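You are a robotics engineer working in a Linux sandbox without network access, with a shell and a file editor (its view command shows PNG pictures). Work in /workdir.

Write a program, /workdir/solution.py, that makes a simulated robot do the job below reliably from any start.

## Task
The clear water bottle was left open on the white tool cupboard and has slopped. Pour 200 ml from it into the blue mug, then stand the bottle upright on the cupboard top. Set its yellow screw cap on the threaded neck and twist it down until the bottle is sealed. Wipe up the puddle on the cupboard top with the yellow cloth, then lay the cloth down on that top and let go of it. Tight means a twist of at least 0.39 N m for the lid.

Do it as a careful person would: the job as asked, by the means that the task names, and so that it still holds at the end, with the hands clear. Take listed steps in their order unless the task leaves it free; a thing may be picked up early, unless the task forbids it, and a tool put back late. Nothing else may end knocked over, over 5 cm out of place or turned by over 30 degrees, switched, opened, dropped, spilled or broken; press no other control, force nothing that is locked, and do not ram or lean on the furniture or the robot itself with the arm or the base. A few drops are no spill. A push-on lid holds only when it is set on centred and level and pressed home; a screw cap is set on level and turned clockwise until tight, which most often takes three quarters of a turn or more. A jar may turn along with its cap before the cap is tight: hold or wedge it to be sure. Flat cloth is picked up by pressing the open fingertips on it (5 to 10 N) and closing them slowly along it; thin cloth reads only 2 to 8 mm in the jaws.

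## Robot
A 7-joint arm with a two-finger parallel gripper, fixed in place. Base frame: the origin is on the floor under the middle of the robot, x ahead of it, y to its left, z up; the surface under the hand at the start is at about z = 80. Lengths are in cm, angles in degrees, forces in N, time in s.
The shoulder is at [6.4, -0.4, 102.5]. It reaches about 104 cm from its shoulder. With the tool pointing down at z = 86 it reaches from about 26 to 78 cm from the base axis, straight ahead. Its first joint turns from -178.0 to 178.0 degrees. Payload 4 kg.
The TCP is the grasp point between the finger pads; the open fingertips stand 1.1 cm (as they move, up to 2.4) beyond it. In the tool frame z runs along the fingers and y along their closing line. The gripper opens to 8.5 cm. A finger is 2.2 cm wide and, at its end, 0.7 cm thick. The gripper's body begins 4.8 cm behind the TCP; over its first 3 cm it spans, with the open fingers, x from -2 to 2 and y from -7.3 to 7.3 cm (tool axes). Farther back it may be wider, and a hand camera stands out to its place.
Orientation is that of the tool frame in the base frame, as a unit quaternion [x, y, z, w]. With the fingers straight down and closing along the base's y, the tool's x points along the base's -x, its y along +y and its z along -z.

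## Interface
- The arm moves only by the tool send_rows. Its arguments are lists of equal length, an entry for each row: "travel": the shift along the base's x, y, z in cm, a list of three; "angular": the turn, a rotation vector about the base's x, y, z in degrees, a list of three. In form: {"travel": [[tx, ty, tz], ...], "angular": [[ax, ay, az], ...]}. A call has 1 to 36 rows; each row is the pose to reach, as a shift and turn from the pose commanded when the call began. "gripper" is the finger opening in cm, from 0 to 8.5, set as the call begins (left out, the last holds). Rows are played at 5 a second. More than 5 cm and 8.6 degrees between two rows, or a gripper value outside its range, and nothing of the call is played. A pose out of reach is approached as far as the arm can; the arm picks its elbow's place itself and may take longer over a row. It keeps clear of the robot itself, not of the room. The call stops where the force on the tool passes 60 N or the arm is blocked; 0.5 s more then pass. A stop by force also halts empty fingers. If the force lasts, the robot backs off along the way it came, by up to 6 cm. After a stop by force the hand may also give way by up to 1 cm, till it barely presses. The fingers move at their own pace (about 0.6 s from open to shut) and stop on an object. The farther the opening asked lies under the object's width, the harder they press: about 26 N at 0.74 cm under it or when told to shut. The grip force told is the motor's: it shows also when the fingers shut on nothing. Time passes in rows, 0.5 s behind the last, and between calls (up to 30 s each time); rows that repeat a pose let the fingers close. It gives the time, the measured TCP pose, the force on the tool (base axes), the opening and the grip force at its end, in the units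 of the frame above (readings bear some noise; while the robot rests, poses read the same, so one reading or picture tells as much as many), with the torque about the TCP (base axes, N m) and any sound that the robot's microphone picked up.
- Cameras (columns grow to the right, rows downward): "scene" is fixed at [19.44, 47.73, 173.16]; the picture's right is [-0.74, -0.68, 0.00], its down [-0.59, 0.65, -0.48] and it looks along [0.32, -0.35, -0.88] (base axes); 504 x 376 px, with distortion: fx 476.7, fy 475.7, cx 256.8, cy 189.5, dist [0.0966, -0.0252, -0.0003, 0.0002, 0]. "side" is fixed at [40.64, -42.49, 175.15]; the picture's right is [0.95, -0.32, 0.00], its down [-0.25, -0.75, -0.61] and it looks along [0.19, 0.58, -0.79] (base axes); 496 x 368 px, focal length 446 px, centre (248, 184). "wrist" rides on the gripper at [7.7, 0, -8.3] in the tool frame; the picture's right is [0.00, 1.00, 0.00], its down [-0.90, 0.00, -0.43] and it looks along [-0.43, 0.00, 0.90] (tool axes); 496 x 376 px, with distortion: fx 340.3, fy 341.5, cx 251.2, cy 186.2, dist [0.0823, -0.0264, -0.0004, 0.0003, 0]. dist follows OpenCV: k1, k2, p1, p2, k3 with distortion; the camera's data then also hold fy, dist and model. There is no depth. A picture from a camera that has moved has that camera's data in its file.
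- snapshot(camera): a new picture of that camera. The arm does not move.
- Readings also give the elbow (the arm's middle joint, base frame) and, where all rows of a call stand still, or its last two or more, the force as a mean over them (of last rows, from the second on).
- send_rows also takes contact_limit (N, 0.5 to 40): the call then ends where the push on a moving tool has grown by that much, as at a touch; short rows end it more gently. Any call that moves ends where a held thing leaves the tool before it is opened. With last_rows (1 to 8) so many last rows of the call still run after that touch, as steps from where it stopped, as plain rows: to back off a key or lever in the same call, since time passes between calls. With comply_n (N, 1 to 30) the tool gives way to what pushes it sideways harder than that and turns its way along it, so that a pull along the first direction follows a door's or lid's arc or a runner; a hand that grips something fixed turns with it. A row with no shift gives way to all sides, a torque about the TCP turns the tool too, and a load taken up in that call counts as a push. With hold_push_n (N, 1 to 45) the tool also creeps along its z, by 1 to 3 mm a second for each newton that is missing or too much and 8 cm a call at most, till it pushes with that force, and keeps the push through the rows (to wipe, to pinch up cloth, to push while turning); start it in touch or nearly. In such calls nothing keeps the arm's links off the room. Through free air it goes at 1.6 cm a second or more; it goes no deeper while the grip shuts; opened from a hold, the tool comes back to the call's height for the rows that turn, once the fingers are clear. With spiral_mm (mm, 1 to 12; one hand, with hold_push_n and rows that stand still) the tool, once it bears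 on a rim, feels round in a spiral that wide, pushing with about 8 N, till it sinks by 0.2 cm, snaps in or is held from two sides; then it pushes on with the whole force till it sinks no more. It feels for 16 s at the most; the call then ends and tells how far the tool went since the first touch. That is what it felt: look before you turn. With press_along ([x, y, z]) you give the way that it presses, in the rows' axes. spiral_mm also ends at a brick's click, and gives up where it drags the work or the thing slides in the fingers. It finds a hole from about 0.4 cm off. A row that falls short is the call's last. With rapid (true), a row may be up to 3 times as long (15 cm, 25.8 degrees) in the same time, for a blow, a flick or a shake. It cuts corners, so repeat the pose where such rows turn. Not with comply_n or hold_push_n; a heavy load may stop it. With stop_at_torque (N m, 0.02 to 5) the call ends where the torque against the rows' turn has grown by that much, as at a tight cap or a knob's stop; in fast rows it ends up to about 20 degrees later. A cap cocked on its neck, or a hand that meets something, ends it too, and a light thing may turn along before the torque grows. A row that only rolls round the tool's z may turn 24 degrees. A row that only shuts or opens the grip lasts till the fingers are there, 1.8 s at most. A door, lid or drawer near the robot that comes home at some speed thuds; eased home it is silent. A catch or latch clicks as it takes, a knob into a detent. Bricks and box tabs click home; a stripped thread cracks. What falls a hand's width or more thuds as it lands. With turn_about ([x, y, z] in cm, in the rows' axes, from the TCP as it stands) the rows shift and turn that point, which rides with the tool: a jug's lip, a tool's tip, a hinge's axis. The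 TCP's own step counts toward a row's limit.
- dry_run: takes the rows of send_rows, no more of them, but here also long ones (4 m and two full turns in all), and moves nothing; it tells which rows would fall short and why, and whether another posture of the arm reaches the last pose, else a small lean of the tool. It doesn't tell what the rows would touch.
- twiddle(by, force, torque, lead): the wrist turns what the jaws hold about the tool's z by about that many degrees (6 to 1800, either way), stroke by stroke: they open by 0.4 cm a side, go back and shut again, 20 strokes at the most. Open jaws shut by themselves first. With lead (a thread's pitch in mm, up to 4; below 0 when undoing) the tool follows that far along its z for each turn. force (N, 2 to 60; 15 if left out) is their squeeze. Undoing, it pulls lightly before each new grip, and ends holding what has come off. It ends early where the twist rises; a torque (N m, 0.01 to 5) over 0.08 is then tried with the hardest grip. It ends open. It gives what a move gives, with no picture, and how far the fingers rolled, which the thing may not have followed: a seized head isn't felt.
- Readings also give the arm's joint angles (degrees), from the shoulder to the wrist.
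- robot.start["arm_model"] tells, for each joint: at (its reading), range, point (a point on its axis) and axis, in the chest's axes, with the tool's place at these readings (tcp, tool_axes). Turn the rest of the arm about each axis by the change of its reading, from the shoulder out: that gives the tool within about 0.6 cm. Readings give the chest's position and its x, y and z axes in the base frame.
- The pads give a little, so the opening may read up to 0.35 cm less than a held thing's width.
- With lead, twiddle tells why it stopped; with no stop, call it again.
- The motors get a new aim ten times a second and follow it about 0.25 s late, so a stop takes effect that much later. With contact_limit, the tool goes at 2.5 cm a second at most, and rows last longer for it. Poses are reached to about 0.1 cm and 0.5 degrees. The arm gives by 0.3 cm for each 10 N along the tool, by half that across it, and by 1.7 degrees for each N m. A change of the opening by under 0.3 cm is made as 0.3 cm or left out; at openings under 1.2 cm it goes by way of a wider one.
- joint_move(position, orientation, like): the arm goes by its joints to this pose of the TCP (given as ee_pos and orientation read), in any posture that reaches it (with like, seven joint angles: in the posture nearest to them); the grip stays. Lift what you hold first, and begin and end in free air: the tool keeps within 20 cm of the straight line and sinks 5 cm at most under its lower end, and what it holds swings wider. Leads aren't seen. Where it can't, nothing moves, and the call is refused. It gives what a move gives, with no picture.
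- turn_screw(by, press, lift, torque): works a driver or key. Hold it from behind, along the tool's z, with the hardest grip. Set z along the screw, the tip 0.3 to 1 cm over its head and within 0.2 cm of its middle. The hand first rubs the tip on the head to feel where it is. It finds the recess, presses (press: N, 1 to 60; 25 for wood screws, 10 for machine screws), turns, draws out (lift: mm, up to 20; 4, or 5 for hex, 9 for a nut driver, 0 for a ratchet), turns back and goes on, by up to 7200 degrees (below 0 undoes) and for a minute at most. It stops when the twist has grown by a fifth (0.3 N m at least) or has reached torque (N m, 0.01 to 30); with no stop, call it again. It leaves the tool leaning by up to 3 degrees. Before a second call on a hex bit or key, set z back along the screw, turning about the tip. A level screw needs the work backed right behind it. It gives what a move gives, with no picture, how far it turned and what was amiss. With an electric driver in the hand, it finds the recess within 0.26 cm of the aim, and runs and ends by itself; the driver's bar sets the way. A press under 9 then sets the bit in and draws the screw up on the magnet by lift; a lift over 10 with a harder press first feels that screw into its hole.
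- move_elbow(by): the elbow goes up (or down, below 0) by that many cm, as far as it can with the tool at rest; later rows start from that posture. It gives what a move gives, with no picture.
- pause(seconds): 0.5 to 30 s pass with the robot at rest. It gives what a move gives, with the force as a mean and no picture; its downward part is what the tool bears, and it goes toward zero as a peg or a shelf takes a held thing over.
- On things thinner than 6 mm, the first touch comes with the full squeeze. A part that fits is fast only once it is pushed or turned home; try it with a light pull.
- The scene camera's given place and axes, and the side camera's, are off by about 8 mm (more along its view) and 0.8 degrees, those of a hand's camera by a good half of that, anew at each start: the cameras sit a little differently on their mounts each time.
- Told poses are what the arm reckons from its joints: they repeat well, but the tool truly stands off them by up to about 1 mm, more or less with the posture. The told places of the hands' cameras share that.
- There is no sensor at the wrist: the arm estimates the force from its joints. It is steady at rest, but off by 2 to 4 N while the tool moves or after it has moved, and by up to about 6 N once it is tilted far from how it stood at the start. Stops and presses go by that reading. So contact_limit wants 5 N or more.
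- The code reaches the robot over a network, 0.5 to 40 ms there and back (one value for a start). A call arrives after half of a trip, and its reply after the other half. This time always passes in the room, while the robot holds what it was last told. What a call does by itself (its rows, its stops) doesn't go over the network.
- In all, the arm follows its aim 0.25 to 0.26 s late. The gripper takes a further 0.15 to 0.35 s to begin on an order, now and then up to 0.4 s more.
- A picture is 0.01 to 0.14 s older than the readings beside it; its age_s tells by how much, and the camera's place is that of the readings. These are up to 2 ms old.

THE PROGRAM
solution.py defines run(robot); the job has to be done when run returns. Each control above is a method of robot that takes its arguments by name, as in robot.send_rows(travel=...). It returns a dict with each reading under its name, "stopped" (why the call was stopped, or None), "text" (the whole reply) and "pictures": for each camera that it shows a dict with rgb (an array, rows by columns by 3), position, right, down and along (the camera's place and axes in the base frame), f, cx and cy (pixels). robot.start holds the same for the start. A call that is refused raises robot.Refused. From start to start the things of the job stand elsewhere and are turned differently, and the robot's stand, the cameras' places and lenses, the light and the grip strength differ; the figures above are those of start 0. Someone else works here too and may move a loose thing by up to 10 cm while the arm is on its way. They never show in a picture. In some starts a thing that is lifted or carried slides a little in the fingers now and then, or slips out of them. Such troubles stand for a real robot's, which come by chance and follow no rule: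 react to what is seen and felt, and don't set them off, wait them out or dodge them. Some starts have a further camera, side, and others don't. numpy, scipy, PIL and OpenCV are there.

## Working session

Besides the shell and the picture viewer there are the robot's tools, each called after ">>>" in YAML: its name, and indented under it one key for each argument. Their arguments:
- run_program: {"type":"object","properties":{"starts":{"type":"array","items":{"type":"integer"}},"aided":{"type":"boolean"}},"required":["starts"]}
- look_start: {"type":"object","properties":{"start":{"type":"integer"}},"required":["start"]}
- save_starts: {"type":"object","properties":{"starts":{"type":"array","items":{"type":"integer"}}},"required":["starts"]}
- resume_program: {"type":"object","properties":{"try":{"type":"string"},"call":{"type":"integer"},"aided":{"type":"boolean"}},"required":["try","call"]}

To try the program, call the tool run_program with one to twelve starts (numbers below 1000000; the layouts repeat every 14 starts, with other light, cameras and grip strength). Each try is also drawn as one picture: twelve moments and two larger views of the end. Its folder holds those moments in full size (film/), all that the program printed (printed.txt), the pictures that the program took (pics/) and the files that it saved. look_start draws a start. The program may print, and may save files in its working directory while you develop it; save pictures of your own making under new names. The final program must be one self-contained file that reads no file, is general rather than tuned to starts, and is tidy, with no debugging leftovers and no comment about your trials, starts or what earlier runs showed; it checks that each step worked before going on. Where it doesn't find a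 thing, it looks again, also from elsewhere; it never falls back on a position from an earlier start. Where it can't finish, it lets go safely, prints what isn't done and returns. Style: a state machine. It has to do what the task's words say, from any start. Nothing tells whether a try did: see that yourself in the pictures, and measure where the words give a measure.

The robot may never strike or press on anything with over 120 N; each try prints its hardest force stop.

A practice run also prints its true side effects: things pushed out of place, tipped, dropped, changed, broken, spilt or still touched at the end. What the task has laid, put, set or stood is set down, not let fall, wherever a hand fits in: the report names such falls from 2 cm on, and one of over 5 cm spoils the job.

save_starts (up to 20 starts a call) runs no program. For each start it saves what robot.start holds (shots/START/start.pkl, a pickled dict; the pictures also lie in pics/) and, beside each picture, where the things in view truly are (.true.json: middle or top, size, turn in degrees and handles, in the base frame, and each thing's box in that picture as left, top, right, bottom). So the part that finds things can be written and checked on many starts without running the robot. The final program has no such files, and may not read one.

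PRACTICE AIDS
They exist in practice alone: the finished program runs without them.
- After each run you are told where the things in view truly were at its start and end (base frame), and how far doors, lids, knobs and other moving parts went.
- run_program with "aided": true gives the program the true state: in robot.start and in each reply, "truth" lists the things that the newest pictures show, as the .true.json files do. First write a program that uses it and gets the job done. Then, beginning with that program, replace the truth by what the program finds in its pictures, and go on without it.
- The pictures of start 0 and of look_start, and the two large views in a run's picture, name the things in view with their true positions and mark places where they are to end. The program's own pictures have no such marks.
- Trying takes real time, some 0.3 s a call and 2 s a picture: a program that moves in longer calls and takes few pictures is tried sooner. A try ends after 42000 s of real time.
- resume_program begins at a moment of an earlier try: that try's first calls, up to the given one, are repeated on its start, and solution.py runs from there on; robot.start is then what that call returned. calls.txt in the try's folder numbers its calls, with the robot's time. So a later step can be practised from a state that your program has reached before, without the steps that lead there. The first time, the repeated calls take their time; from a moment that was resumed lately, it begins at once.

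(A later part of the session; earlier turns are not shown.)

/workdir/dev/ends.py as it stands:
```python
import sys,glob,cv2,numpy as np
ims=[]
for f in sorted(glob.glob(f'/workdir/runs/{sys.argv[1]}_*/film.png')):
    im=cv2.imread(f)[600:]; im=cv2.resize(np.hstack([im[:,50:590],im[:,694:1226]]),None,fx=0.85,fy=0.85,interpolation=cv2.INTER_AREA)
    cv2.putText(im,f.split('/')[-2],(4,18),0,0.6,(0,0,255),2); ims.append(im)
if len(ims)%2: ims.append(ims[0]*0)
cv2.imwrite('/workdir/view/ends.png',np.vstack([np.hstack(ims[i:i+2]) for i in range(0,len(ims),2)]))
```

>>> run_program:
  starts: [6019,7004,7005,7006,7007,7008,7009,7010,7011,7012,7013]

```text
start 6019: the program ran to its end; ended at 522 s after 229 calls; force stops 0; side effects: none; picture: runs/079_start6019/film.png
truly, at the start (base frame, cm): water bottle middle [63.3, 32.6, 90.6], turned -7.0 degrees; mug middle [50.0, 43.0, 84.7], turned 149.0 degrees; tool cupboard top top [64.8, 11.0, 80.0], turned -45.0 degrees; microfibre cloth middle [42.5, 23.0, 80.3], its own corners [[58.9, 22.7, 80.5], [43.4, 38.9, 80.3], [27.0, 23.4, 80.4], [42.4, 7.2, 80.3]], 100% lying open
truly, at the end (base frame, cm): water bottle middle [56.8, 31.6, 90.6], turned 176.0 degrees; mug middle [50.0, 43.0, 84.7], turned 149.0 degrees; tool cupboard top top [64.8, 11.0, 80.0], turned -45.0 degrees; microfibre cloth middle [40.7, 22.3, 82.2], its own corners [[45.2, 23.6, 80.3], [42.0, 30.2, 80.3], [40.2, 28.6, 80.6], [38.8, 17.0, 80.2]], 24% lying open; top left parts cabinet drawer middle [72.5, 18.2, 103.4], slid to 0.0 (shut 0.0, open 12.5); middle left parts cabinet drawer middle [72.5, 18.2, 93.7], slid to 0.0 (shut 0.0, open 12.5); lid middle [56.8, 31.6, 101.0], turned 18.0 degrees; top second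 parts cabinet drawer middle [79.4, 11.3, 103.4], slid to 0.0 (shut 0.0, open 12.5); washer middle [78.6, 8.8, 91.0], turned -110.0 degrees; middle second parts cabinet drawer middle [79.4, 11.3, 93.7], slid to 0.0 (shut 0.0, open 12.5); nut middle [71.7, 15.6, 81.6], turned -110.0 degrees; bottom left parts cabinet drawer middle [72.5, 18.2, 84.0], slid to 0.0 (shut 0.0, open 12.5); masking tape middle [72.8, -12.0, 81.2], turned 135.0 degrees; bottom second parts cabinet drawer middle [79.4, 11.3, 84.0], slid to 0.0 (shut 0.0, open 12.5); washer middle [78.6, 8.8, 81.3], turned -110.0 degrees; top third parts cabinet drawer middle [86.2, 4.4, 103.4], slid to 0.0 (shut 0.0, open 12.5)
truly, parts that move: top left parts cabinet drawer slides from 0 (shut) to 125 (open) mm: 0 at the start, 0 to 0 on the way, 0 at the end; middle left parts cabinet drawer slides from 0 (shut) to 125 (open) mm: 0 at the start, 0 to 0 on the way, 0 at the end; top second parts cabinet drawer slides from 0 (shut) to 125 (open) mm: 0 at the start, 0 to 0 on the way, 0 at the end; middle second parts cabinet drawer slides from 0 (shut) to 125 (open) mm: 0 at the start, 0 to 0 on the way, 0 at the end; bottom left parts cabinet drawer slides from 0 (shut) to 125 (open) mm: 0 at the start, 0 to 0 on the way, 0 at the end; top third parts cabinet drawer slides from 0 (shut) to 125 (open) mm: 0 at the start, 0 to 0 on the way, 0 at the end; bottom second parts cabinet drawer slides from 0 (shut) to 125 (open) mm: 0 at the start, 0 to 0 on the way, 0 at the end; middle third parts cabinet drawer slides from 0 (shut) to 125 (open) mm: 0 at the start, 0 to 0 on the way, 0 at the end
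The mug holds 206 ml.
The cap took a twist of 0.52 N m.
The job is done.

start 7004: the program ran to its end; ended at 474 s after 215 calls; force stops 0; side effects: none; picture: runs/079_start7004/film.png
truly, at the start (base frame, cm): water bottle middle [57.6, 32.0, 90.6], turned 70.0 degrees; mug middle [44.0, 38.8, 84.7], turned 140.0 degrees; tool cupboard top top [61.2, 7.5, 80.0], turned -45.0 degrees; microfibre cloth middle [39.0, 19.4, 80.3], its own corners [[55.3, 19.2, 80.5], [39.9, 35.4, 80.3], [23.4, 19.9, 80.4], [38.9, 3.7, 80.3]], 100% lying open
truly, at the end (base frame, cm): water bottle middle [59.3, 25.9, 90.6], turned -108.0 degrees; mug middle [44.0, 38.8, 84.7], turned 140.0 degrees; tool cupboard top top [61.2, 7.5, 80.0], turned -45.0 degrees; microfibre cloth middle [36.4, 18.8, 81.8], its own corners [[41.7, 20.6, 80.3], [34.8, 24.3, 80.2], [31.9, 21.9, 80.2], [36.1, 12.2, 80.2]], 30% lying open; top left parts cabinet drawer middle [69.0, 14.6, 103.4], slid to 0.0 (shut 0.0, open 12.5); middle left parts cabinet drawer middle [69.0, 14.6, 93.7], slid to 0.0 (shut 0.0, open 12.5); lid middle [59.3, 25.9, 101.0], turned 117.0 degrees; top second parts cabinet drawer middle [75.9, 7.8, 103.4], slid to 0.0 (shut 0.0, open 12.5); washer middle [75.0, 5.2, 91.0], turned -110.0 degrees; middle second parts cabinet drawer middle [75.9, 7.8, 93.7], slid to 0.0 (shut 0.0, open 12.5); bottom left parts cabinet drawer middle [69.0, 14.6, 84.0], slid to 0.0 (shut 0.0, open 12.5); nut middle [68.2, 12.1, 81.6], turned -110.0 degrees; bottom second parts cabinet drawer middle [75.9, 7.8, 84.0], slid to 0.0 (shut 0.0, open 12.5); washer middle [75.0, 5.2, 81.3], turned -110.0 degrees; masking tape middle [69.3, -15.6, 81.2], turned 135.0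 degrees; top third parts cabinet drawer middle [82.7, 0.9, 103.4], slid to 0.0 (shut 0.0, open 12.5)
truly, parts that move: top left parts cabinet drawer slides from 0 (shut) to 125 (open) mm: 0 at the start, 0 to 0 on the way, 0 at the end; middle left parts cabinet drawer slides from 0 (shut) to 125 (open) mm: 0 at the start, 0 to 0 on the way, 0 at the end; top second parts cabinet drawer slides from 0 (shut) to 125 (open) mm: 0 at the start, 0 to 0 on the way, 0 at the end; middle second parts cabinet drawer slides from 0 (shut) to 125 (open) mm: 0 at the start, 0 to 0 on the way, 0 at the end; top third parts cabinet drawer slides from 0 (shut) to 125 (open) mm: 0 at the start, 0 to 0 on the way, 0 at the end; bottom left parts cabinet drawer slides from 0 (shut) to 125 (open) mm: 0 at the start, 0 to 0 on the way, 0 at the end; middle third parts cabinet drawer slides from 0 (shut) to 125 (open) mm: 0 at the start, 0 to 0 on the way, 0 at the end; bottom second parts cabinet drawer slides from 0 (shut) to 125 (open) mm: 0 at the start, 0 to 0 on the way, 0 at the end
The mug holds 201 ml.
The cap took a twist of 0.57 N m.
The job is done.

start 7005: the program ran to its end; ended at 538 s after 245 calls; force stops 0; side effects: none; picture: runs/079_start7005/film.png
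truly, at the start (base frame, cm): water bottle middle [59.0, 33.6, 90.6], turned 63.0 degrees; mug middle [51.3, 46.3, 84.7], turned -18.0 degrees; tool cupboard top top [64.8, 11.0, 80.0], turned -45.0 degrees; microfibre cloth middle [42.5, 23.0, 80.3], its own corners [[58.9, 22.7, 80.5], [43.4, 38.9, 80.3], [27.0, 23.4, 80.4], [42.4, 7.2, 80.3]], 100% lying open
truly, at the end (base frame, cm): water bottle middle [63.0, 29.1, 90.6], turned -107.0 degrees; mug middle [51.3, 46.3, 84.7], turned -18.0 degrees; tool cupboard top top [64.8, 11.0, 80.0], turned -45.0 degrees; microfibre cloth middle [44.9, 24.9, 81.8], its own corners [[50.7, 28.8, 80.5], [44.2, 34.6, 80.3], [35.8, 25.4, 80.3], [42.8, 19.2, 80.6]], 32% lying open; top left parts cabinet drawer middle [72.5, 18.2, 103.4], slid to 0.0 (shut 0.0, open 12.5); middle left parts cabinet drawer middle [72.5, 18.2, 93.7], slid to 0.0 (shut 0.0, open 12.5); lid middle [63.0, 29.1, 101.0], turned 19.0 degrees; top second parts cabinet drawer middle [79.4, 11.3, 103.4], slid to 0.0 (shut 0.0, open 12.5); middle second parts cabinet drawer middle [79.4, 11.3, 93.7], slid to 0.0 (shut 0.0, open 12.5); nut middle [71.7, 15.6, 81.6], turned -110.0 degrees; bottom left parts cabinet drawer middle [72.5, 18.2, 84.0], slid to 0.0 (shut 0.0, open 12.5); masking tape middle [72.8, -12.0, 81.2], turned 135.0 degrees; bottom second parts cabinet drawer middle [79.4, 11.3, 84.0], slid to 0.0 (shut 0.0, open 12.5); washer middle [78.6, 8.8, 81.3], turned -110.0 degrees; top third parts cabinet drawer middle [86.2, 4.4, 103.4], slid to 0.0 (shut 0.0, open 12.5); middle third parts cabinet drawer middle [86.2, 4.4, 93.7], slid to 0.0 (shut 0.0, open 12.5)
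truly, parts that move: top left parts cabinet drawer slides from 0 (shut) to 125 (open) mm: 0 at the start, 0 to 0 on the way, 0 at the end; middle left parts cabinet drawer slides from 0 (shut) to 125 (open) mm: 0 at the start, 0 to 0 on the way, 0 at the end; top second parts cabinet drawer slides from 0 (shut) to 125 (open) mm: 0 at the start, 0 to 0 on the way, 0 at the end; middle second parts cabinet drawer slides from 0 (shut) to 125 (open) mm: 0 at the start, 0 to 0 on the way, 0 at the end; bottom left parts cabinet drawer slides from 0 (shut) to 125 (open) mm: 0 at the start, 0 to 0 on the way, 0 at the end; top third parts cabinet drawer slides from 0 (shut) to 125 (open) mm: 0 at the start, 0 to 0 on the way, 0 at the end; bottom second parts cabinet drawer slides from 0 (shut) to 125 (open) mm: 0 at the start, 0 to 0 on the way, 0 at the end; middle third parts cabinet drawer slides from 0 (shut) to 125 (open) mm: 0 at the start, 0 to 0 on the way, 0 at the end
The mug holds 200 ml.
The cap took a twist of 0.65 N m.
The job is done.

start 7006: the program ran to its end; ended at 556 s after 261 calls; force stops 0; side effects: none; picture: runs/079_start7006/film.png
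truly, at the start (base frame, cm): water bottle middle [61.9, 21.5, 90.6], turned 62.0 degrees; mug middle [53.3, 30.9, 84.7], turned -69.0 degrees; tool cupboard top top [64.8, 4.0, 80.0], turned -45.0 degrees; microfibre cloth middle [42.5, 15.9, 80.3], its own corners [[58.9, 15.7, 80.5], [43.4, 31.9, 80.3], [27.0, 16.3, 80.4], [42.4, 0.1, 80.3]], 100% lying open; top left parts cabinet drawer middle [72.5, 11.1, 103.4], slid to 0.0 (shut 0.0, open 12.5); middle left parts cabinet drawer middle [72.5, 11.1, 93.7], slid to 0.0 (shut 0.0, open 12.5); lid middle [58.7, 3.5, 80.6], turned 135.0 degrees
truly, at the end (base frame, cm): water bottle middle [63.2, 21.1, 90.6], turned -122.0 degrees; mug middle [53.3, 30.9, 84.7], turned -69.0 degrees; tool cupboard top top [64.8, 4.0, 80.0], turned -45.0 degrees; microfibre cloth middle [40.3, 14.9, 82.3], its own corners [[44.6, 15.3, 80.3], [41.1, 21.7, 80.3], [38.4, 19.8, 80.5], [39.9, 9.4, 80.3]], 22% lying open; masking tape middle [72.8, -19.1, 81.2], turned 135.0 degrees; top left parts cabinet drawer middle [72.5, 11.1, 103.4], slid to 0.0 (shut 0.0, open 12.5); middle left parts cabinet drawer middle [72.5, 11.1, 93.7], slid to 0.0 (shut 0.0, open 12.5); top second parts cabinet drawer middle [79.4, 4.2, 103.4], slid to 0.0 (shut 0.0, open 12.5); middle second parts cabinet drawer middle [79.4, 4.2, 93.7], slid to 0.0 (shut 0.0, open 12.5); lid middle [63.2, 21.1, 101.0], turned -2.0 degrees; nut middle [71.7, 8.6, 81.6], turned -110.0 degrees; bottom left parts cabinet drawer middle [72.5, 11.1, 84.0], slid to 0.0 (shut 0.0, open 12.5); top third parts cabinet drawer middle [86.2, -2.6, 103.4], slid to 0.0 (shut 0.0, open 12.5); washer middle [78.6, 1.7, 81.3], turned -110.0 degrees; bottom second parts cabinet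 drawer middle [79.4, 4.2, 84.0], slid to 0.0 (shut 0.0, open 12.5); middle third parts cabinet drawer middle [86.2, -2.6, 93.7], slid to 0.0 (shut 0.0, open 12.5)
truly, parts that move: top left parts cabinet drawer slides from 0 (shut) to 125 (open) mm: 0 at the start, 0 to 0 on the way, 0 at the end; middle left parts cabinet drawer slides from 0 (shut) to 125 (open) mm: 0 at the start, 0 to 0 on the way, 0 at the end; top second parts cabinet drawer slides from 0 (shut) to 125 (open) mm: 0 at the start, 0 to 0 on the way, 0 at the end; middle second parts cabinet drawer slides from 0 (shut) to 125 (open) mm: 0 at the start, 0 to 0 on the way, 0 at the end; bottom left parts cabinet drawer slides from 0 (shut) to 125 (open) mm: 0 at the start, 0 to 0 on the way, 0 at the end; top third parts cabinet drawer slides from 0 (shut) to 125 (open) mm: 0 at the start, 0 to 0 on the way, 0 at the end; bottom second parts cabinet drawer slides from 0 (shut) to 125 (open) mm: 0 at the start, 0 to 0 on the way, 0 at the end; middle third parts cabinet drawer slides from 0 (shut) to 125 (open) mm: 0 at the start, 0 to 0 on the way, 0 at the end
The mug holds 199 ml.
The cap took a twist of 0.56 N m.
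The job is done.

start 7007: the program ran to its end; ended at 543 s after 246 calls; force stops 0; side effects: none; picture: runs/079_start7007/film.png
truly, at the start (base frame, cm): water bottle middle [63.5, 32.7, 90.6], turned -74.0 degrees; mug middle [47.7, 44.2, 84.7], turned 158.0 degrees; tool cupboard top top [61.2, 14.6, 80.0], turned -45.0 degrees; microfibre cloth middle [39.0, 26.5, 80.3], its own corners [[55.3, 26.3, 80.5], [39.9, 42.5, 80.3], [23.4, 26.9, 80.4], [38.9, 10.7, 80.3]], 100% lying open; top left parts cabinet drawer middle [69.0, 21.7, 103.4], slid to 0.0 (shut 0.0, open 12.5); lid middle [55.2, 14.1, 80.6], turned 135.0 degrees; middle left parts cabinet drawer middle [69.0, 21.7, 93.7], slid to 0.0 (shut 0.0, open 12.5); nut middle [68.2, 19.2, 91.3], turned -110.0 degrees; top second parts cabinet drawer middle [75.9, 14.8, 103.4], slid to 0.0 (shut 0.0, open 12.5)
truly, at the end (base frame, cm): water bottle middle [56.6, 31.0, 90.6], turned 179.0 degrees; mug middle [47.7, 44.2, 84.7], turned 158.0 degrees; tool cupboard top top [61.2, 14.6, 80.0], turned -45.0 degrees; microfibre cloth middle [35.5, 24.7, 82.0], its own corners [[40.6, 23.1, 80.3], [29.8, 27.2, 80.4], [26.0, 28.4, 80.3], [34.9, 19.0, 80.6]], 30% lying open; lid middle [56.6, 31.0, 101.0], turned 19.0 degrees; top left parts cabinet drawer middle [69.0, 21.7, 103.4], slid to 0.0 (shut 0.0, open 12.5); middle left parts cabinet drawer middle [69.0, 21.7, 93.7], slid to 0.0 (shut 0.0, open 12.5); top second parts cabinet drawer middle [75.9, 14.8, 103.4], slid to 0.0 (shut 0.0, open 12.5); middle second parts cabinet drawer middle [75.9, 14.8, 93.7], slid to 0.0 (shut 0.0, open 12.5); nut middle [68.2, 19.2, 81.6], turned -110.0 degrees; bottom left parts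 cabinet drawer middle [69.0, 21.7, 84.0], slid to 0.0 (shut 0.0, open 12.5); masking tape middle [69.3, -8.5, 81.2], turned 135.0 degrees; bottom second parts cabinet drawer middle [75.9, 14.8, 84.0], slid to 0.0 (shut 0.0, open 12.5); washer middle [75.0, 12.3, 81.3], turned -110.0 degrees; top third parts cabinet drawer middle [82.7, 8.0, 103.4], slid to 0.0 (shut 0.0, open 12.5); middle third parts cabinet drawer middle [82.7, 8.0, 93.7], slid to 0.0 (shut 0.0, open 12.5)
truly, parts that move: top left parts cabinet drawer slides from 0 (shut) to 125 (open) mm: 0 at the start, 0 to 0 on the way, 0 at the end; middle left parts cabinet drawer slides from 0 (shut) to 125 (open) mm: 0 at the start, 0 to 0 on the way, 0 at the end; top second parts cabinet drawer slides from 0 (shut) to 125 (open) mm: 0 at the start, 0 to 0 on the way, 0 at the end; middle second parts cabinet drawer slides from 0 (shut) to 125 (open) mm: 0 at the start, 0 to 0 on the way, 0 at the end; top third parts cabinet drawer slides from 0 (shut) to 125 (open) mm: 0 at the start, 0 to 0 on the way, 0 at the end; bottom left parts cabinet drawer slides from 0 (shut) to 125 (open) mm: 0 at the start, 0 to 0 on the way, 0 at the end; middle third parts cabinet drawer slides from 0 (shut) to 125 (open) mm: 0 at the start, 0 to 0 on the way, 0 at the end; bottom second parts cabinet drawer slides from 0 (shut) to 125 (open) mm: 0 at the start, 0 to 0 on the way, 0 at the end
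The mug holds 202 ml.
The cap took a twist of 0.49 N m.
The job is done.

start 7008: the simulator could not run this start; take another

start 7009: the program ran to its end; ended at 541 s after 240 calls; force stops 0; side effects: none; picture: runs/079_start7009/film.png
truly, at the start (base frame, cm): water bottle middle [68.8, 23.1, 90.6], turned 165.0 degrees; mug middle [55.4, 35.4, 84.7], turned 131.0 degrees; tool cupboard top top [68.3, 7.5, 80.0], turned -45.0 degrees; microfibre cloth middle [46.0, 19.4, 80.3], its own corners [[62.4, 19.2, 80.5], [46.9, 35.4, 80.3], [30.5, 19.9, 80.4], [46.0, 3.7, 80.3]], 100% lying open
truly, at the end (base frame, cm): water bottle middle [63.5, 25.4, 90.6], turned 7.0 degrees; mug middle [55.4, 35.4, 84.7], turned 131.0 degrees; tool cupboard top top [68.3, 7.5, 80.0], turned -45.0 degrees; microfibre cloth middle [44.7, 19.5, 81.7], its own corners [[49.6, 18.8, 80.3], [42.6, 23.8, 80.3], [38.7, 23.2, 80.4], [44.6, 12.1, 80.4]], 36% lying open; lid middle [63.5, 25.4, 101.0], turned 126.0 degrees; top left parts cabinet drawer middle [76.1, 14.6, 103.4], slid to 0.0 (shut 0.0, open 12.5); middle left parts cabinet drawer middle [76.1, 14.6, 93.7], slid to 0.0 (shut 0.0, open 12.5); top second parts cabinet drawer middle [82.9, 7.8, 103.4], slid to 0.0 (shut 0.0, open 12.5); middle second parts cabinet drawer middle [82.9, 7.8, 93.7], slid to 0.0 (shut 0.0, open 12.5); nut middle [75.2, 12.1, 81.6], turned -110.0 degrees; bottom left parts cabinet drawer middle [76.1, 14.6, 84.0], slid to 0.0 (shut 0.0, open 12.5); masking tape middle [76.4, -15.6, 81.2], turned 135.0 degrees; bottom second parts cabinet drawer middle [82.9, 7.8, 84.0], slid to 0.0 (shut 0.0, open 12.5); washer middle [82.1, 5.2, 81.3], turned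 -110.0 degrees; top third parts cabinet drawer middle [89.8, 0.9, 103.4], slid to 0.0 (shut 0.0, open 12.5); middle third parts cabinet drawer middle [89.8, 0.9, 93.7], slid to 0.0 (shut 0.0, open 12.5)
truly, parts that move: top left parts cabinet drawer slides from 0 (shut) to 125 (open) mm: 0 at the start, 0 to 0 on the way, 0 at the end; middle left parts cabinet drawer slides from 0 (shut) to 125 (open) mm: 0 at the start, 0 to 0 on the way, 0 at the end; top second parts cabinet drawer slides from 0 (shut) to 125 (open) mm: 0 at the start, 0 to 0 on the way, 0 at the end; middle second parts cabinet drawer slides from 0 (shut) to 125 (open) mm: 0 at the start, 0 to 0 on the way, 0 at the end; bottom left parts cabinet drawer slides from 0 (shut) to 125 (open) mm: 0 at the start, 0 to 0 on the way, 0 at the end; top third parts cabinet drawer slides from 0 (shut) to 125 (open) mm: 0 at the start, 0 to 0 on the way, 0 at the end; bottom second parts cabinet drawer slides from 0 (shut) to 125 (open) mm: 0 at the start, 0 to 0 on the way, 0 at the end; middle third parts cabinet drawer slides from 0 (shut) to 125 (open) mm: 0 at the start, 0 to 0 on the way, 0 at the end
The mug holds 196 ml.
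The cap took a twist of 0.49 N m.
The job is done.

start 7010: the program ran to its end; ended at 497 s after 239 calls; force stops 0; side effects: none; picture: runs/079_start7010/film.png
truly, at the start (base frame, cm): water bottle middle [61.9, 24.9, 90.6], turned 119.0 degrees; mug middle [49.4, 40.4, 84.7], turned -30.0 degrees; tool cupboard top top [61.2, 7.5, 80.0], turned -45.0 degrees; microfibre cloth middle [39.0, 19.4, 80.3], its own corners [[55.3, 19.2, 80.5], [39.9, 35.4, 80.3], [23.4, 19.9, 80.4], [38.9, 3.7, 80.3]], 100% lying open; top left parts cabinet drawer middle [69.0, 14.6, 103.4], slid to 0.0 (shut 0.0, open 12.5); top second parts cabinet drawer middle [75.9, 7.8, 103.4], slid to 0.0 (shut 0.0, open 12.5); lid middle [55.2, 7.1, 80.6], turned 135.0 degrees; middle left parts cabinet drawer middle [69.0, 14.6, 93.7], slid to 0.0 (shut 0.0, open 12.5); washer middle [75.0, 5.2, 91.0], turned -110.0 degrees; middle second parts cabinet drawer middle [75.9, 7.8, 93.7], slid to 0.0 (shut 0.0, open 12.5); top third parts cabinet drawer middle [82.7, 0.9, 103.4], slid to 0.0 (shut 0.0, open 12.5); masking tape middle [69.3, -15.6, 81.2], turned 135.0 degrees; nut middle [70.4, 17.7, 91.3], turned -135.0 degrees; middle third parts cabinet drawer middle [82.7, 0.9, 93.7], slid to 0.0 (shut 0.0, open 12.5); washer middle [77.2, 10.8, 91.0], turned -135.0 degrees; bottom left parts cabinet drawer middle [69.0, 14.6, 84.0], slid to 0.0 (shut 0.0, open 12.5)
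truly, at the end (base frame, cm): water bottle middle [52.8, 27.3, 90.6], turned -67.0 degrees; mug middle [49.4, 40.4, 84.7], turned -30.0 degrees; tool cupboard top top [61.2, 7.5, 80.0], turned -45.0 degrees; microfibre cloth middle [36.6, 19.1, 81.9], its own corners [[42.5, 18.8, 80.3], [35.9, 22.6, 80.5], [27.7, 24.1, 80.3], [34.9, 13.6, 80.2]], 30% lying open; top left parts cabinet drawer middle [69.0, 14.6, 103.4], slid to 0.0 (shut 0.0, open 12.5); lid middle [52.8, 27.3, 101.0], turned 133.0 degrees; middle left parts cabinet drawer middle [69.0, 14.6, 93.7], slid to 0.0 (shut 0.0, open 12.5); top second parts cabinet drawer middle [75.9, 7.8, 103.4], slid to 0.0 (shut 0.0, open 12.5); washer middle [75.0, 5.2, 91.0], turned -110.0 degrees; middle second parts cabinet drawer middle [75.9, 7.8, 93.7], slid to 0.0 (shut 0.0, open 12.5); bottom left parts cabinet drawer middle [69.0, 14.6, 84.0], slid to 0.0 (shut 0.0, open 12.5); nut middle [68.2, 12.1, 81.6], turned -110.0 degrees; bottom second parts cabinet drawer middle [75.9, 7.8, 84.0], slid to 0.0 (shut 0.0, open 12.5); washer middle [75.0, 5.2, 81.3], turned -110.0 degrees; masking tape middle [69.3, -15.6, 81.2], turned 135.0 degrees; top third parts cabinet drawer middle [82.7, 0.9, 103.4], slid to 0.0 (shut 0.0, open 12.5)
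truly, parts that move: top left parts cabinet drawer slides from 0 (shut) to 125 (open) mm: 0 at the start, 0 to 0 on the way, 0 at the end; top second parts cabinet drawer slides from 0 (shut) to 125 (open) mm: 0 at the start, 0 to 0 on the way, 0 at the end; middle left parts cabinet drawer slides from 0 (shut) to 125 (open) mm: 0 at the start, 0 to 0 on the way, 0 at the end; middle second parts cabinet drawer slides from 0 (shut) to 125 (open) mm: 0 at the start, 0 to 0 on the way, 0 at the end; top third parts cabinet drawer slides from 0 (shut) to 125 (open) mm: 0 at the start, 0 to 0 on the way, 0 at the end; middle third parts cabinet drawer slides from 0 (shut) to 125 (open) mm: 0 at the start, 0 to 0 on the way, 0 at the end; bottom left parts cabinet drawer slides from 0 (shut) to 125 (open) mm: 0 at the start, 0 to 0 on the way, 0 at the end; bottom second parts cabinet drawer slides from 0 (shut) to 125 (open) mm: 0 at the start, 0 to 0 on the way, 0 at the end
The mug holds 199 ml.
The cap took a twist of 0.48 N m.
The job is done.

start 7011: the program did not end by itself; ended at 321 s after 200 calls; force stops 0; side effects: water bottle tipped; water bottle/cap is still touched; picture: runs/079_start7011/film.png
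truly, at the start (base frame, cm): water bottle middle [58.9, 29.6, 90.6], turned 167.0 degrees; mug middle [45.4, 40.3, 84.7], turned -76.0 degrees; tool cupboard top top [61.2, 7.5, 80.0], turned -45.0 degrees; microfibre cloth middle [39.0, 19.4, 80.3], its own corners [[55.3, 19.2, 80.5], [39.9, 35.4, 80.3], [23.4, 19.9, 80.4], [38.9, 3.7, 80.3]], 100% lying open; top left parts cabinet drawer middle [69.0, 14.6, 103.4], slid to 0.0 (shut 0.0, open 12.5)
truly, at the end (base frame, cm): water bottle middle [62.4, 26.2, 89.9], turned -32.0 degrees; mug middle [45.4, 40.3, 84.7], turned -76.0 degrees; tool cupboard top top [61.2, 7.5, 80.0], turned -45.0 degrees; microfibre cloth middle [39.0, 19.4, 80.3], its own corners [[55.3, 19.2, 80.5], [39.9, 35.4, 80.3], [23.4, 19.9, 80.4], [38.9, 3.7, 80.3]], 100% lying open; lid middle [55.9, 26.4, 98.0], turned -25.0 degrees; top left parts cabinet drawer middle [69.0, 14.6, 103.4], slid to 0.0 (shut 0.0, open 12.5); middle left parts cabinet drawer middle [69.0, 14.6, 93.7], slid to 0.0 (shut 0.0, open 12.5); bottom left parts cabinet drawer middle [69.0, 14.6, 84.0], slid to 0.0 (shut 0.0, open 12.5); top second parts cabinet drawer middle [75.9, 7.8, 103.4], slid to 0.0 (shut 0.0, open 12.5); middle second parts cabinet drawer middle [75.9, 7.8, 93.7], slid to 0.0 (shut 0.0, open 12.5); bottom second parts cabinet drawer middle [75.9, 7.8, 84.0], slid to 0.0 (shut 0.0, open 12.5); top third parts cabinet drawer middle [82.7, 0.9, 103.4], slid to 0.0 (shut 0.0, open 12.5); middle third parts cabinet drawer middle [82.7, 0.9, 93.7], slid to 0.0 (shut 0.0, open 12.5); bottom third parts cabinet drawer middle [82.7, 0.9, 84.0], slid to 0.0 (shut 0.0, open 12.5)
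truly, parts that move: top left parts cabinet drawer slides from 0 (shut) to 125 (open) mm: 0 at the start, 0 to 0 on the way, 0 at the end; middle left parts cabinet drawer slides from 0 (shut) to 125 (open) mm: 0 at the start, 0 to 0 on the way, 0 at the end; top second parts cabinet drawer slides from 0 (shut) to 125 (open) mm: 0 at the start, 0 to 0 on the way, 0 at the end; middle second parts cabinet drawer slides from 0 (shut) to 125 (open) mm: 0 at the start, 0 to 0 on the way, 0 at the end; bottom left parts cabinet drawer slides from 0 (shut) to 125 (open) mm: 0 at the start, 0 to 0 on the way, 0 at the end; top third parts cabinet drawer slides from 0 (shut) to 125 (open) mm: 0 at the start, 0 to 0 on the way, 0 at the end; bottom second parts cabinet drawer slides from 0 (shut) to 125 (open) mm: 0 at the start, 0 to 0 on the way, 0 at the end; middle third parts cabinet drawer slides from 0 (shut) to 125 (open) mm: 0 at the start, 0 to 0 on the way, 0 at the end
The mug holds 193 ml.

start 7012: the program ran to its end; ended at 487 s after 222 calls; force stops 0; side effects: none; picture: runs/079_start7012/film.png
truly, at the start (base frame, cm): water bottle middle [66.9, 33.7, 90.6], turned -79.0 degrees; mug middle [51.1, 48.4, 84.7], turned 36.0 degrees; tool cupboard top top [68.3, 14.6, 80.0], turned -45.0 degrees; microfibre cloth middle [46.0, 26.5, 80.3], its own corners [[62.4, 26.3, 80.5], [46.9, 42.5, 80.3], [30.5, 26.9, 80.4], [46.0, 10.7, 80.3]], 100% lying open; lid middle [62.2, 14.1, 80.6], turned 135.0 degrees; top left parts cabinet drawer middle [76.1, 21.7, 103.4], slid to 0.0 (shut 0.0, open 12.5)
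truly, at the end (base frame, cm): water bottle middle [66.0, 32.6, 90.6], turned 168.0 degrees; mug middle [51.1, 48.4, 84.7], turned 36.0 degrees; tool cupboard top top [68.3, 14.6, 80.0], turned -45.0 degrees; microfibre cloth middle [45.3, 26.1, 82.2], its own corners [[50.0, 24.3, 80.3], [42.0, 29.1, 80.5], [35.4, 29.7, 80.3], [44.3, 22.0, 80.6]], 31% lying open; top left parts cabinet drawer middle [76.1, 21.7, 103.4], slid to 0.0 (shut 0.0, open 12.5); middle left parts cabinet drawer middle [76.1, 21.7, 93.7], slid to 0.0 (shut 0.0, open 12.5); lid middle [66.0, 32.6, 101.0], turned 9.0 degrees; top second parts cabinet drawer middle [82.9, 14.8, 103.4], slid to 0.0 (shut 0.0, open 12.5); middle second parts cabinet drawer middle [82.9, 14.8, 93.7], slid to 0.0 (shut 0.0, open 12.5); nut middle [75.2, 19.2, 81.6], turned -110.0 degrees; bottom left parts cabinet drawer middle [76.1, 21.7, 84.0], slid to 0.0 (shut 0.0, open 12.5); masking tape middle [76.4, -8.5, 81.2], turned 135.0 degrees; bottom second parts cabinet drawer middle [82.9, 14.8, 84.0], slid to 0.0 (shut 0.0, open 12.5); washer middle [82.1, 12.3, 81.3], turned -110.0 degrees; top third parts cabinet drawer middle [89.8, 8.0, 103.4], slid to 0.0 (shut 0.0, open 12.5); middle third parts cabinet drawer middle [89.8, 8.0, 93.7], slid to 0.0 (shut 0.0, open 12.5)
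truly, parts that move: top left parts cabinet drawer slides from 0 (shut) to 125 (open) mm: 0 at the start, 0 to 0 on the way, 0 at the end; middle left parts cabinet drawer slides from 0 (shut) to 125 (open) mm: 0 at the start, 0 to 0 on the way, 0 at the end; top second parts cabinet drawer slides from 0 (shut) to 125 (open) mm: 0 at the start, 0 to 0 on the way, 0 at the end; middle second parts cabinet drawer slides from 0 (shut) to 125 (open) mm: 0 at the start, 0 to 0 on the way, 0 at the end; bottom left parts cabinet drawer slides from 0 (shut) to 125 (open) mm: 0 at the start, 0 to 0 on the way, 0 at the end; top third parts cabinet drawer slides from 0 (shut) to 125 (open) mm: 0 at the start, 0 to 0 on the way, 0 at the end; bottom second parts cabinet drawer slides from 0 (shut) to 125 (open) mm: 0 at the start, 0 to 0 on the way, 0 at the end; middle third parts cabinet drawer slides from 0 (shut) to 125 (open) mm: 0 at the start, 0 to 0 on the way, 0 at the end
The mug holds 206 ml.
The cap took a twist of 0.47 N m.
The job is done.

start 7013: the program ran to its end; ended at 520 s after 241 calls; force stops 0; side effects: none; picture: runs/079_start7013/film.png
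truly, at the start (base frame, cm): water bottle middle [63.3, 32.6, 90.6], turned -7.0 degrees; mug middle [50.0, 43.0, 84.7], turned 149.0 degrees; tool cupboard top top [64.8, 11.0, 80.0], turned -45.0 degrees; microfibre cloth middle [42.5, 23.0, 80.3], its own corners [[58.9, 22.7, 80.5], [43.4, 38.9, 80.3], [27.0, 23.4, 80.4], [42.4, 7.2, 80.3]], 100% lying open; lid middle [58.7, 10.6, 80.6], turned 135.0 degrees; top left parts cabinet drawer middle [72.5, 18.2, 103.4], slid to 0.0 (shut 0.0, open 12.5)
truly, at the end (base frame, cm): water bottle middle [57.3, 31.4, 90.6], turned 169.0 degrees; mug middle [50.0, 43.0, 84.7], turned 149.0 degrees; tool cupboard top top [64.8, 11.0, 80.0], turned -45.0 degrees; microfibre cloth middle [39.8, 22.3, 81.9], its own corners [[43.5, 20.6, 80.2], [38.9, 26.6, 80.3], [31.2, 27.3, 80.3], [38.9, 16.7, 80.2]], 28% lying open; top left parts cabinet drawer middle [72.5, 18.2, 103.4], slid to 0.0 (shut 0.0, open 12.5); nut middle [71.7, 15.6, 91.3], turned -110.0 degrees; middle left parts cabinet drawer middle [72.5, 18.2, 93.7], slid to 0.0 (shut 0.0, open 12.5); lid middle [57.3, 31.4, 101.0], turned 15.0 degrees; top second parts cabinet drawer middle [79.4, 11.3, 103.4], slid to 0.0 (shut 0.0, open 12.5); washer middle [78.6, 8.8, 91.0], turned -110.0 degrees; middle second parts cabinet drawer middle [79.4, 11.3, 93.7], slid to 0.0 (shut 0.0, open 12.5); nut middle [71.7, 15.6, 81.6], turned -110.0 degrees; bottom left parts cabinet drawer middle [72.5, 18.2, 84.0], slid to 0.0 (shut 0.0, open 12.5); masking tape middle [72.8, -12.0, 81.2], turned 135.0 degrees; bottom second parts cabinet drawer middle [79.4, 11.3, 84.0], slid to 0.0 (shut 0.0, open 12.5); washer middle [78.6, 8.8, 81.3], turned -110.0 degrees
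truly, parts that move: top left parts cabinet drawer slides from 0 (shut) to 125 (open) mm: 0 at the start, 0 to 0 on the way, 0 at the end; middle left parts cabinet drawer slides from 0 (shut) to 125 (open) mm: 0 at the start, 0 to 0 on the way, 0 at the end; top second parts cabinet drawer slides from 0 (shut) to 125 (open) mm: 0 at the start, 0 to 0 on the way, 0 at the end; middle second parts cabinet drawer slides from 0 (shut) to 125 (open) mm: 0 at the start, 0 to 0 on the way, 0 at the end; top third parts cabinet drawer slides from 0 (shut) to 125 (open) mm: 0 at the start, 0 to 0 on the way, 0 at the end; bottom left parts cabinet drawer slides from 0 (shut) to 125 (open) mm: 0 at the start, 0 to 0 on the way, 0 at the end; middle third parts cabinet drawer slides from 0 (shut) to 125 (open) mm: 0 at the start, 0 to 0 on the way, 0 at the end; bottom second parts cabinet drawer slides from 0 (shut) to 125 (open) mm: 0 at the start, 0 to 0 on the way, 0 at the end
The mug holds 202 ml.
The cap took a twist of 0.75 N m.
The job is done.
```

```bash
cd /workdir && cmp solution.py solution_079.py && echo same; ls -la --time-style=full-iso runs/079_start7011 runs/079_start7008 2>&1; cat runs/079_start7011/printed.txt; tail -45 runs/079_start7011/calls.txt; ls -ld --time-style=full-iso runs/079_*; python3 dev/ends.py 079
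```

```text
same
runs/079_start7008:
total 136
drwxr-xr-x   4 agent agent   4096 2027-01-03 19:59:39.979146607 +0000 .
drwxr-xr-x 198 agent agent  12288 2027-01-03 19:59:42.059146695 +0000 ..
drwxr-xr-x   2 agent agent  12288 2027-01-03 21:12:17.595330404 +0000 .link
drwxr-xr-x   2 agent agent   4096 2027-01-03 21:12:17.587330404 +0000 pics
-rw-r--r--   1 agent agent     56 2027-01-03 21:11:30.851328432 +0000 printed.txt
-rw-r--r--   1 agent agent 102030 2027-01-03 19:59:39.691146595 +0000 solution.py

runs/079_start7011:
total 1348
drwxr-xr-x   4 agent agent    4096 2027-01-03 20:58:33.483295644 +0000 .
drwxr-xr-x 198 agent agent   12288 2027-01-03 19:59:42.059146695 +0000 ..
-rw-r--r--   1 agent agent    4153 1970-01-01 00:00:00.000000000 +0000 calls.txt
drwxr-xr-x   2 agent agent    4096 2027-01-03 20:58:33.459295643 +0000 film
-rw-r--r--   1 agent agent 1238208 1970-01-01 00:00:00.000000000 +0000 film.png
drwxr-xr-x   2 agent agent    4096 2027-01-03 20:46:49.965441769 +0000 pics
-rw-r--r--   1 agent agent      22 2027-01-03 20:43:38.455257894 +0000 printed.txt
-rw-r--r--   1 agent agent  102030 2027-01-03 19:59:18.779848864 +0000 solution.py
The mug holds 193 ml.
156 228.1 s snapshot
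157 229.9 s send_rows
158 231.5 s send_rows
159 232.8 s send_rows
160 236.3 s send_rows
161 237.2 s send_rows
162 238.1 s send_rows
163 239.4 s send_rows
164 243.3 s send_rows
165 244.8 s send_rows
166 246.2 s send_rows
167 249.7 s send_rows
168 250.6 s send_rows
169 251.5 s send_rows
170 252.8 s send_rows
171 256.7 s send_rows
172 258.2 s send_rows
173 259.5 s send_rows
174 263.2 s send_rows
175 264.1 s send_rows
176 265.8 s send_rows
177 267.9 s send_rows
178 271.8 s send_rows
179 273.5 s send_rows
180 274.8 s send_rows
181 278.3 s send_rows
182 279.2 s send_rows
183 280.2 s send_rows
184 281.5 s send_rows
185 285.4 s send_rows
186 286.7 s send_rows
187 288.2 s send_rows
188 288.2 s snapshot
189 294.7 s joint_move
190 294.7 s snapshot
191 296.9 s send_rows
192 298.6 s send_rows
193 299.9 s send_rows
194 301.6 s send_rows
195 304.7 s send_rows
196 308.6 s send_rows
197 313.7 s send_rows
198 316.6 s send_rows
199 318.9 s send_rows
200 321.3 s send_rows
drwxr-xr-x 4 agent agent 4096 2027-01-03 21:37:19.147393737 +0000 runs/079_start6019
drwxr-xr-x 4 agent agent 4096 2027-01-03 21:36:07.367390709 +0000 runs/079_start7004
drwxr-xr-x 4 agent agent 4096 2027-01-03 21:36:58.999392887 +0000 runs/079_start7005
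drwxr-xr-x 4 agent agent 4096 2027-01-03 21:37:51.671395109 +0000 runs/079_start7006
drwxr-xr-x 4 agent agent 4096 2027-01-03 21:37:59.835395453 +0000 runs/079_start7007
drwxr-xr-x 4 agent agent 4096 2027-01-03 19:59:39.979146607 +0000 runs/079_start7008
drwxr-xr-x 4 agent agent 4096 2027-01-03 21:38:06.715395743 +0000 runs/079_start7009
drwxr-xr-x 4 agent agent 4096 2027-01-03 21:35:47.315389864 +0000 runs/079_start7010
drwxr-xr-x 4 agent agent 4096 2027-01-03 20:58:33.483295644 +0000 runs/079_start7011
drwxr-xr-x 4 agent agent 4096 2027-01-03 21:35:40.527389577 +0000 runs/079_start7012
drwxr-xr-x 4 agent agent 4096 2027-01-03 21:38:50.235397579 +0000 runs/079_start7013
```

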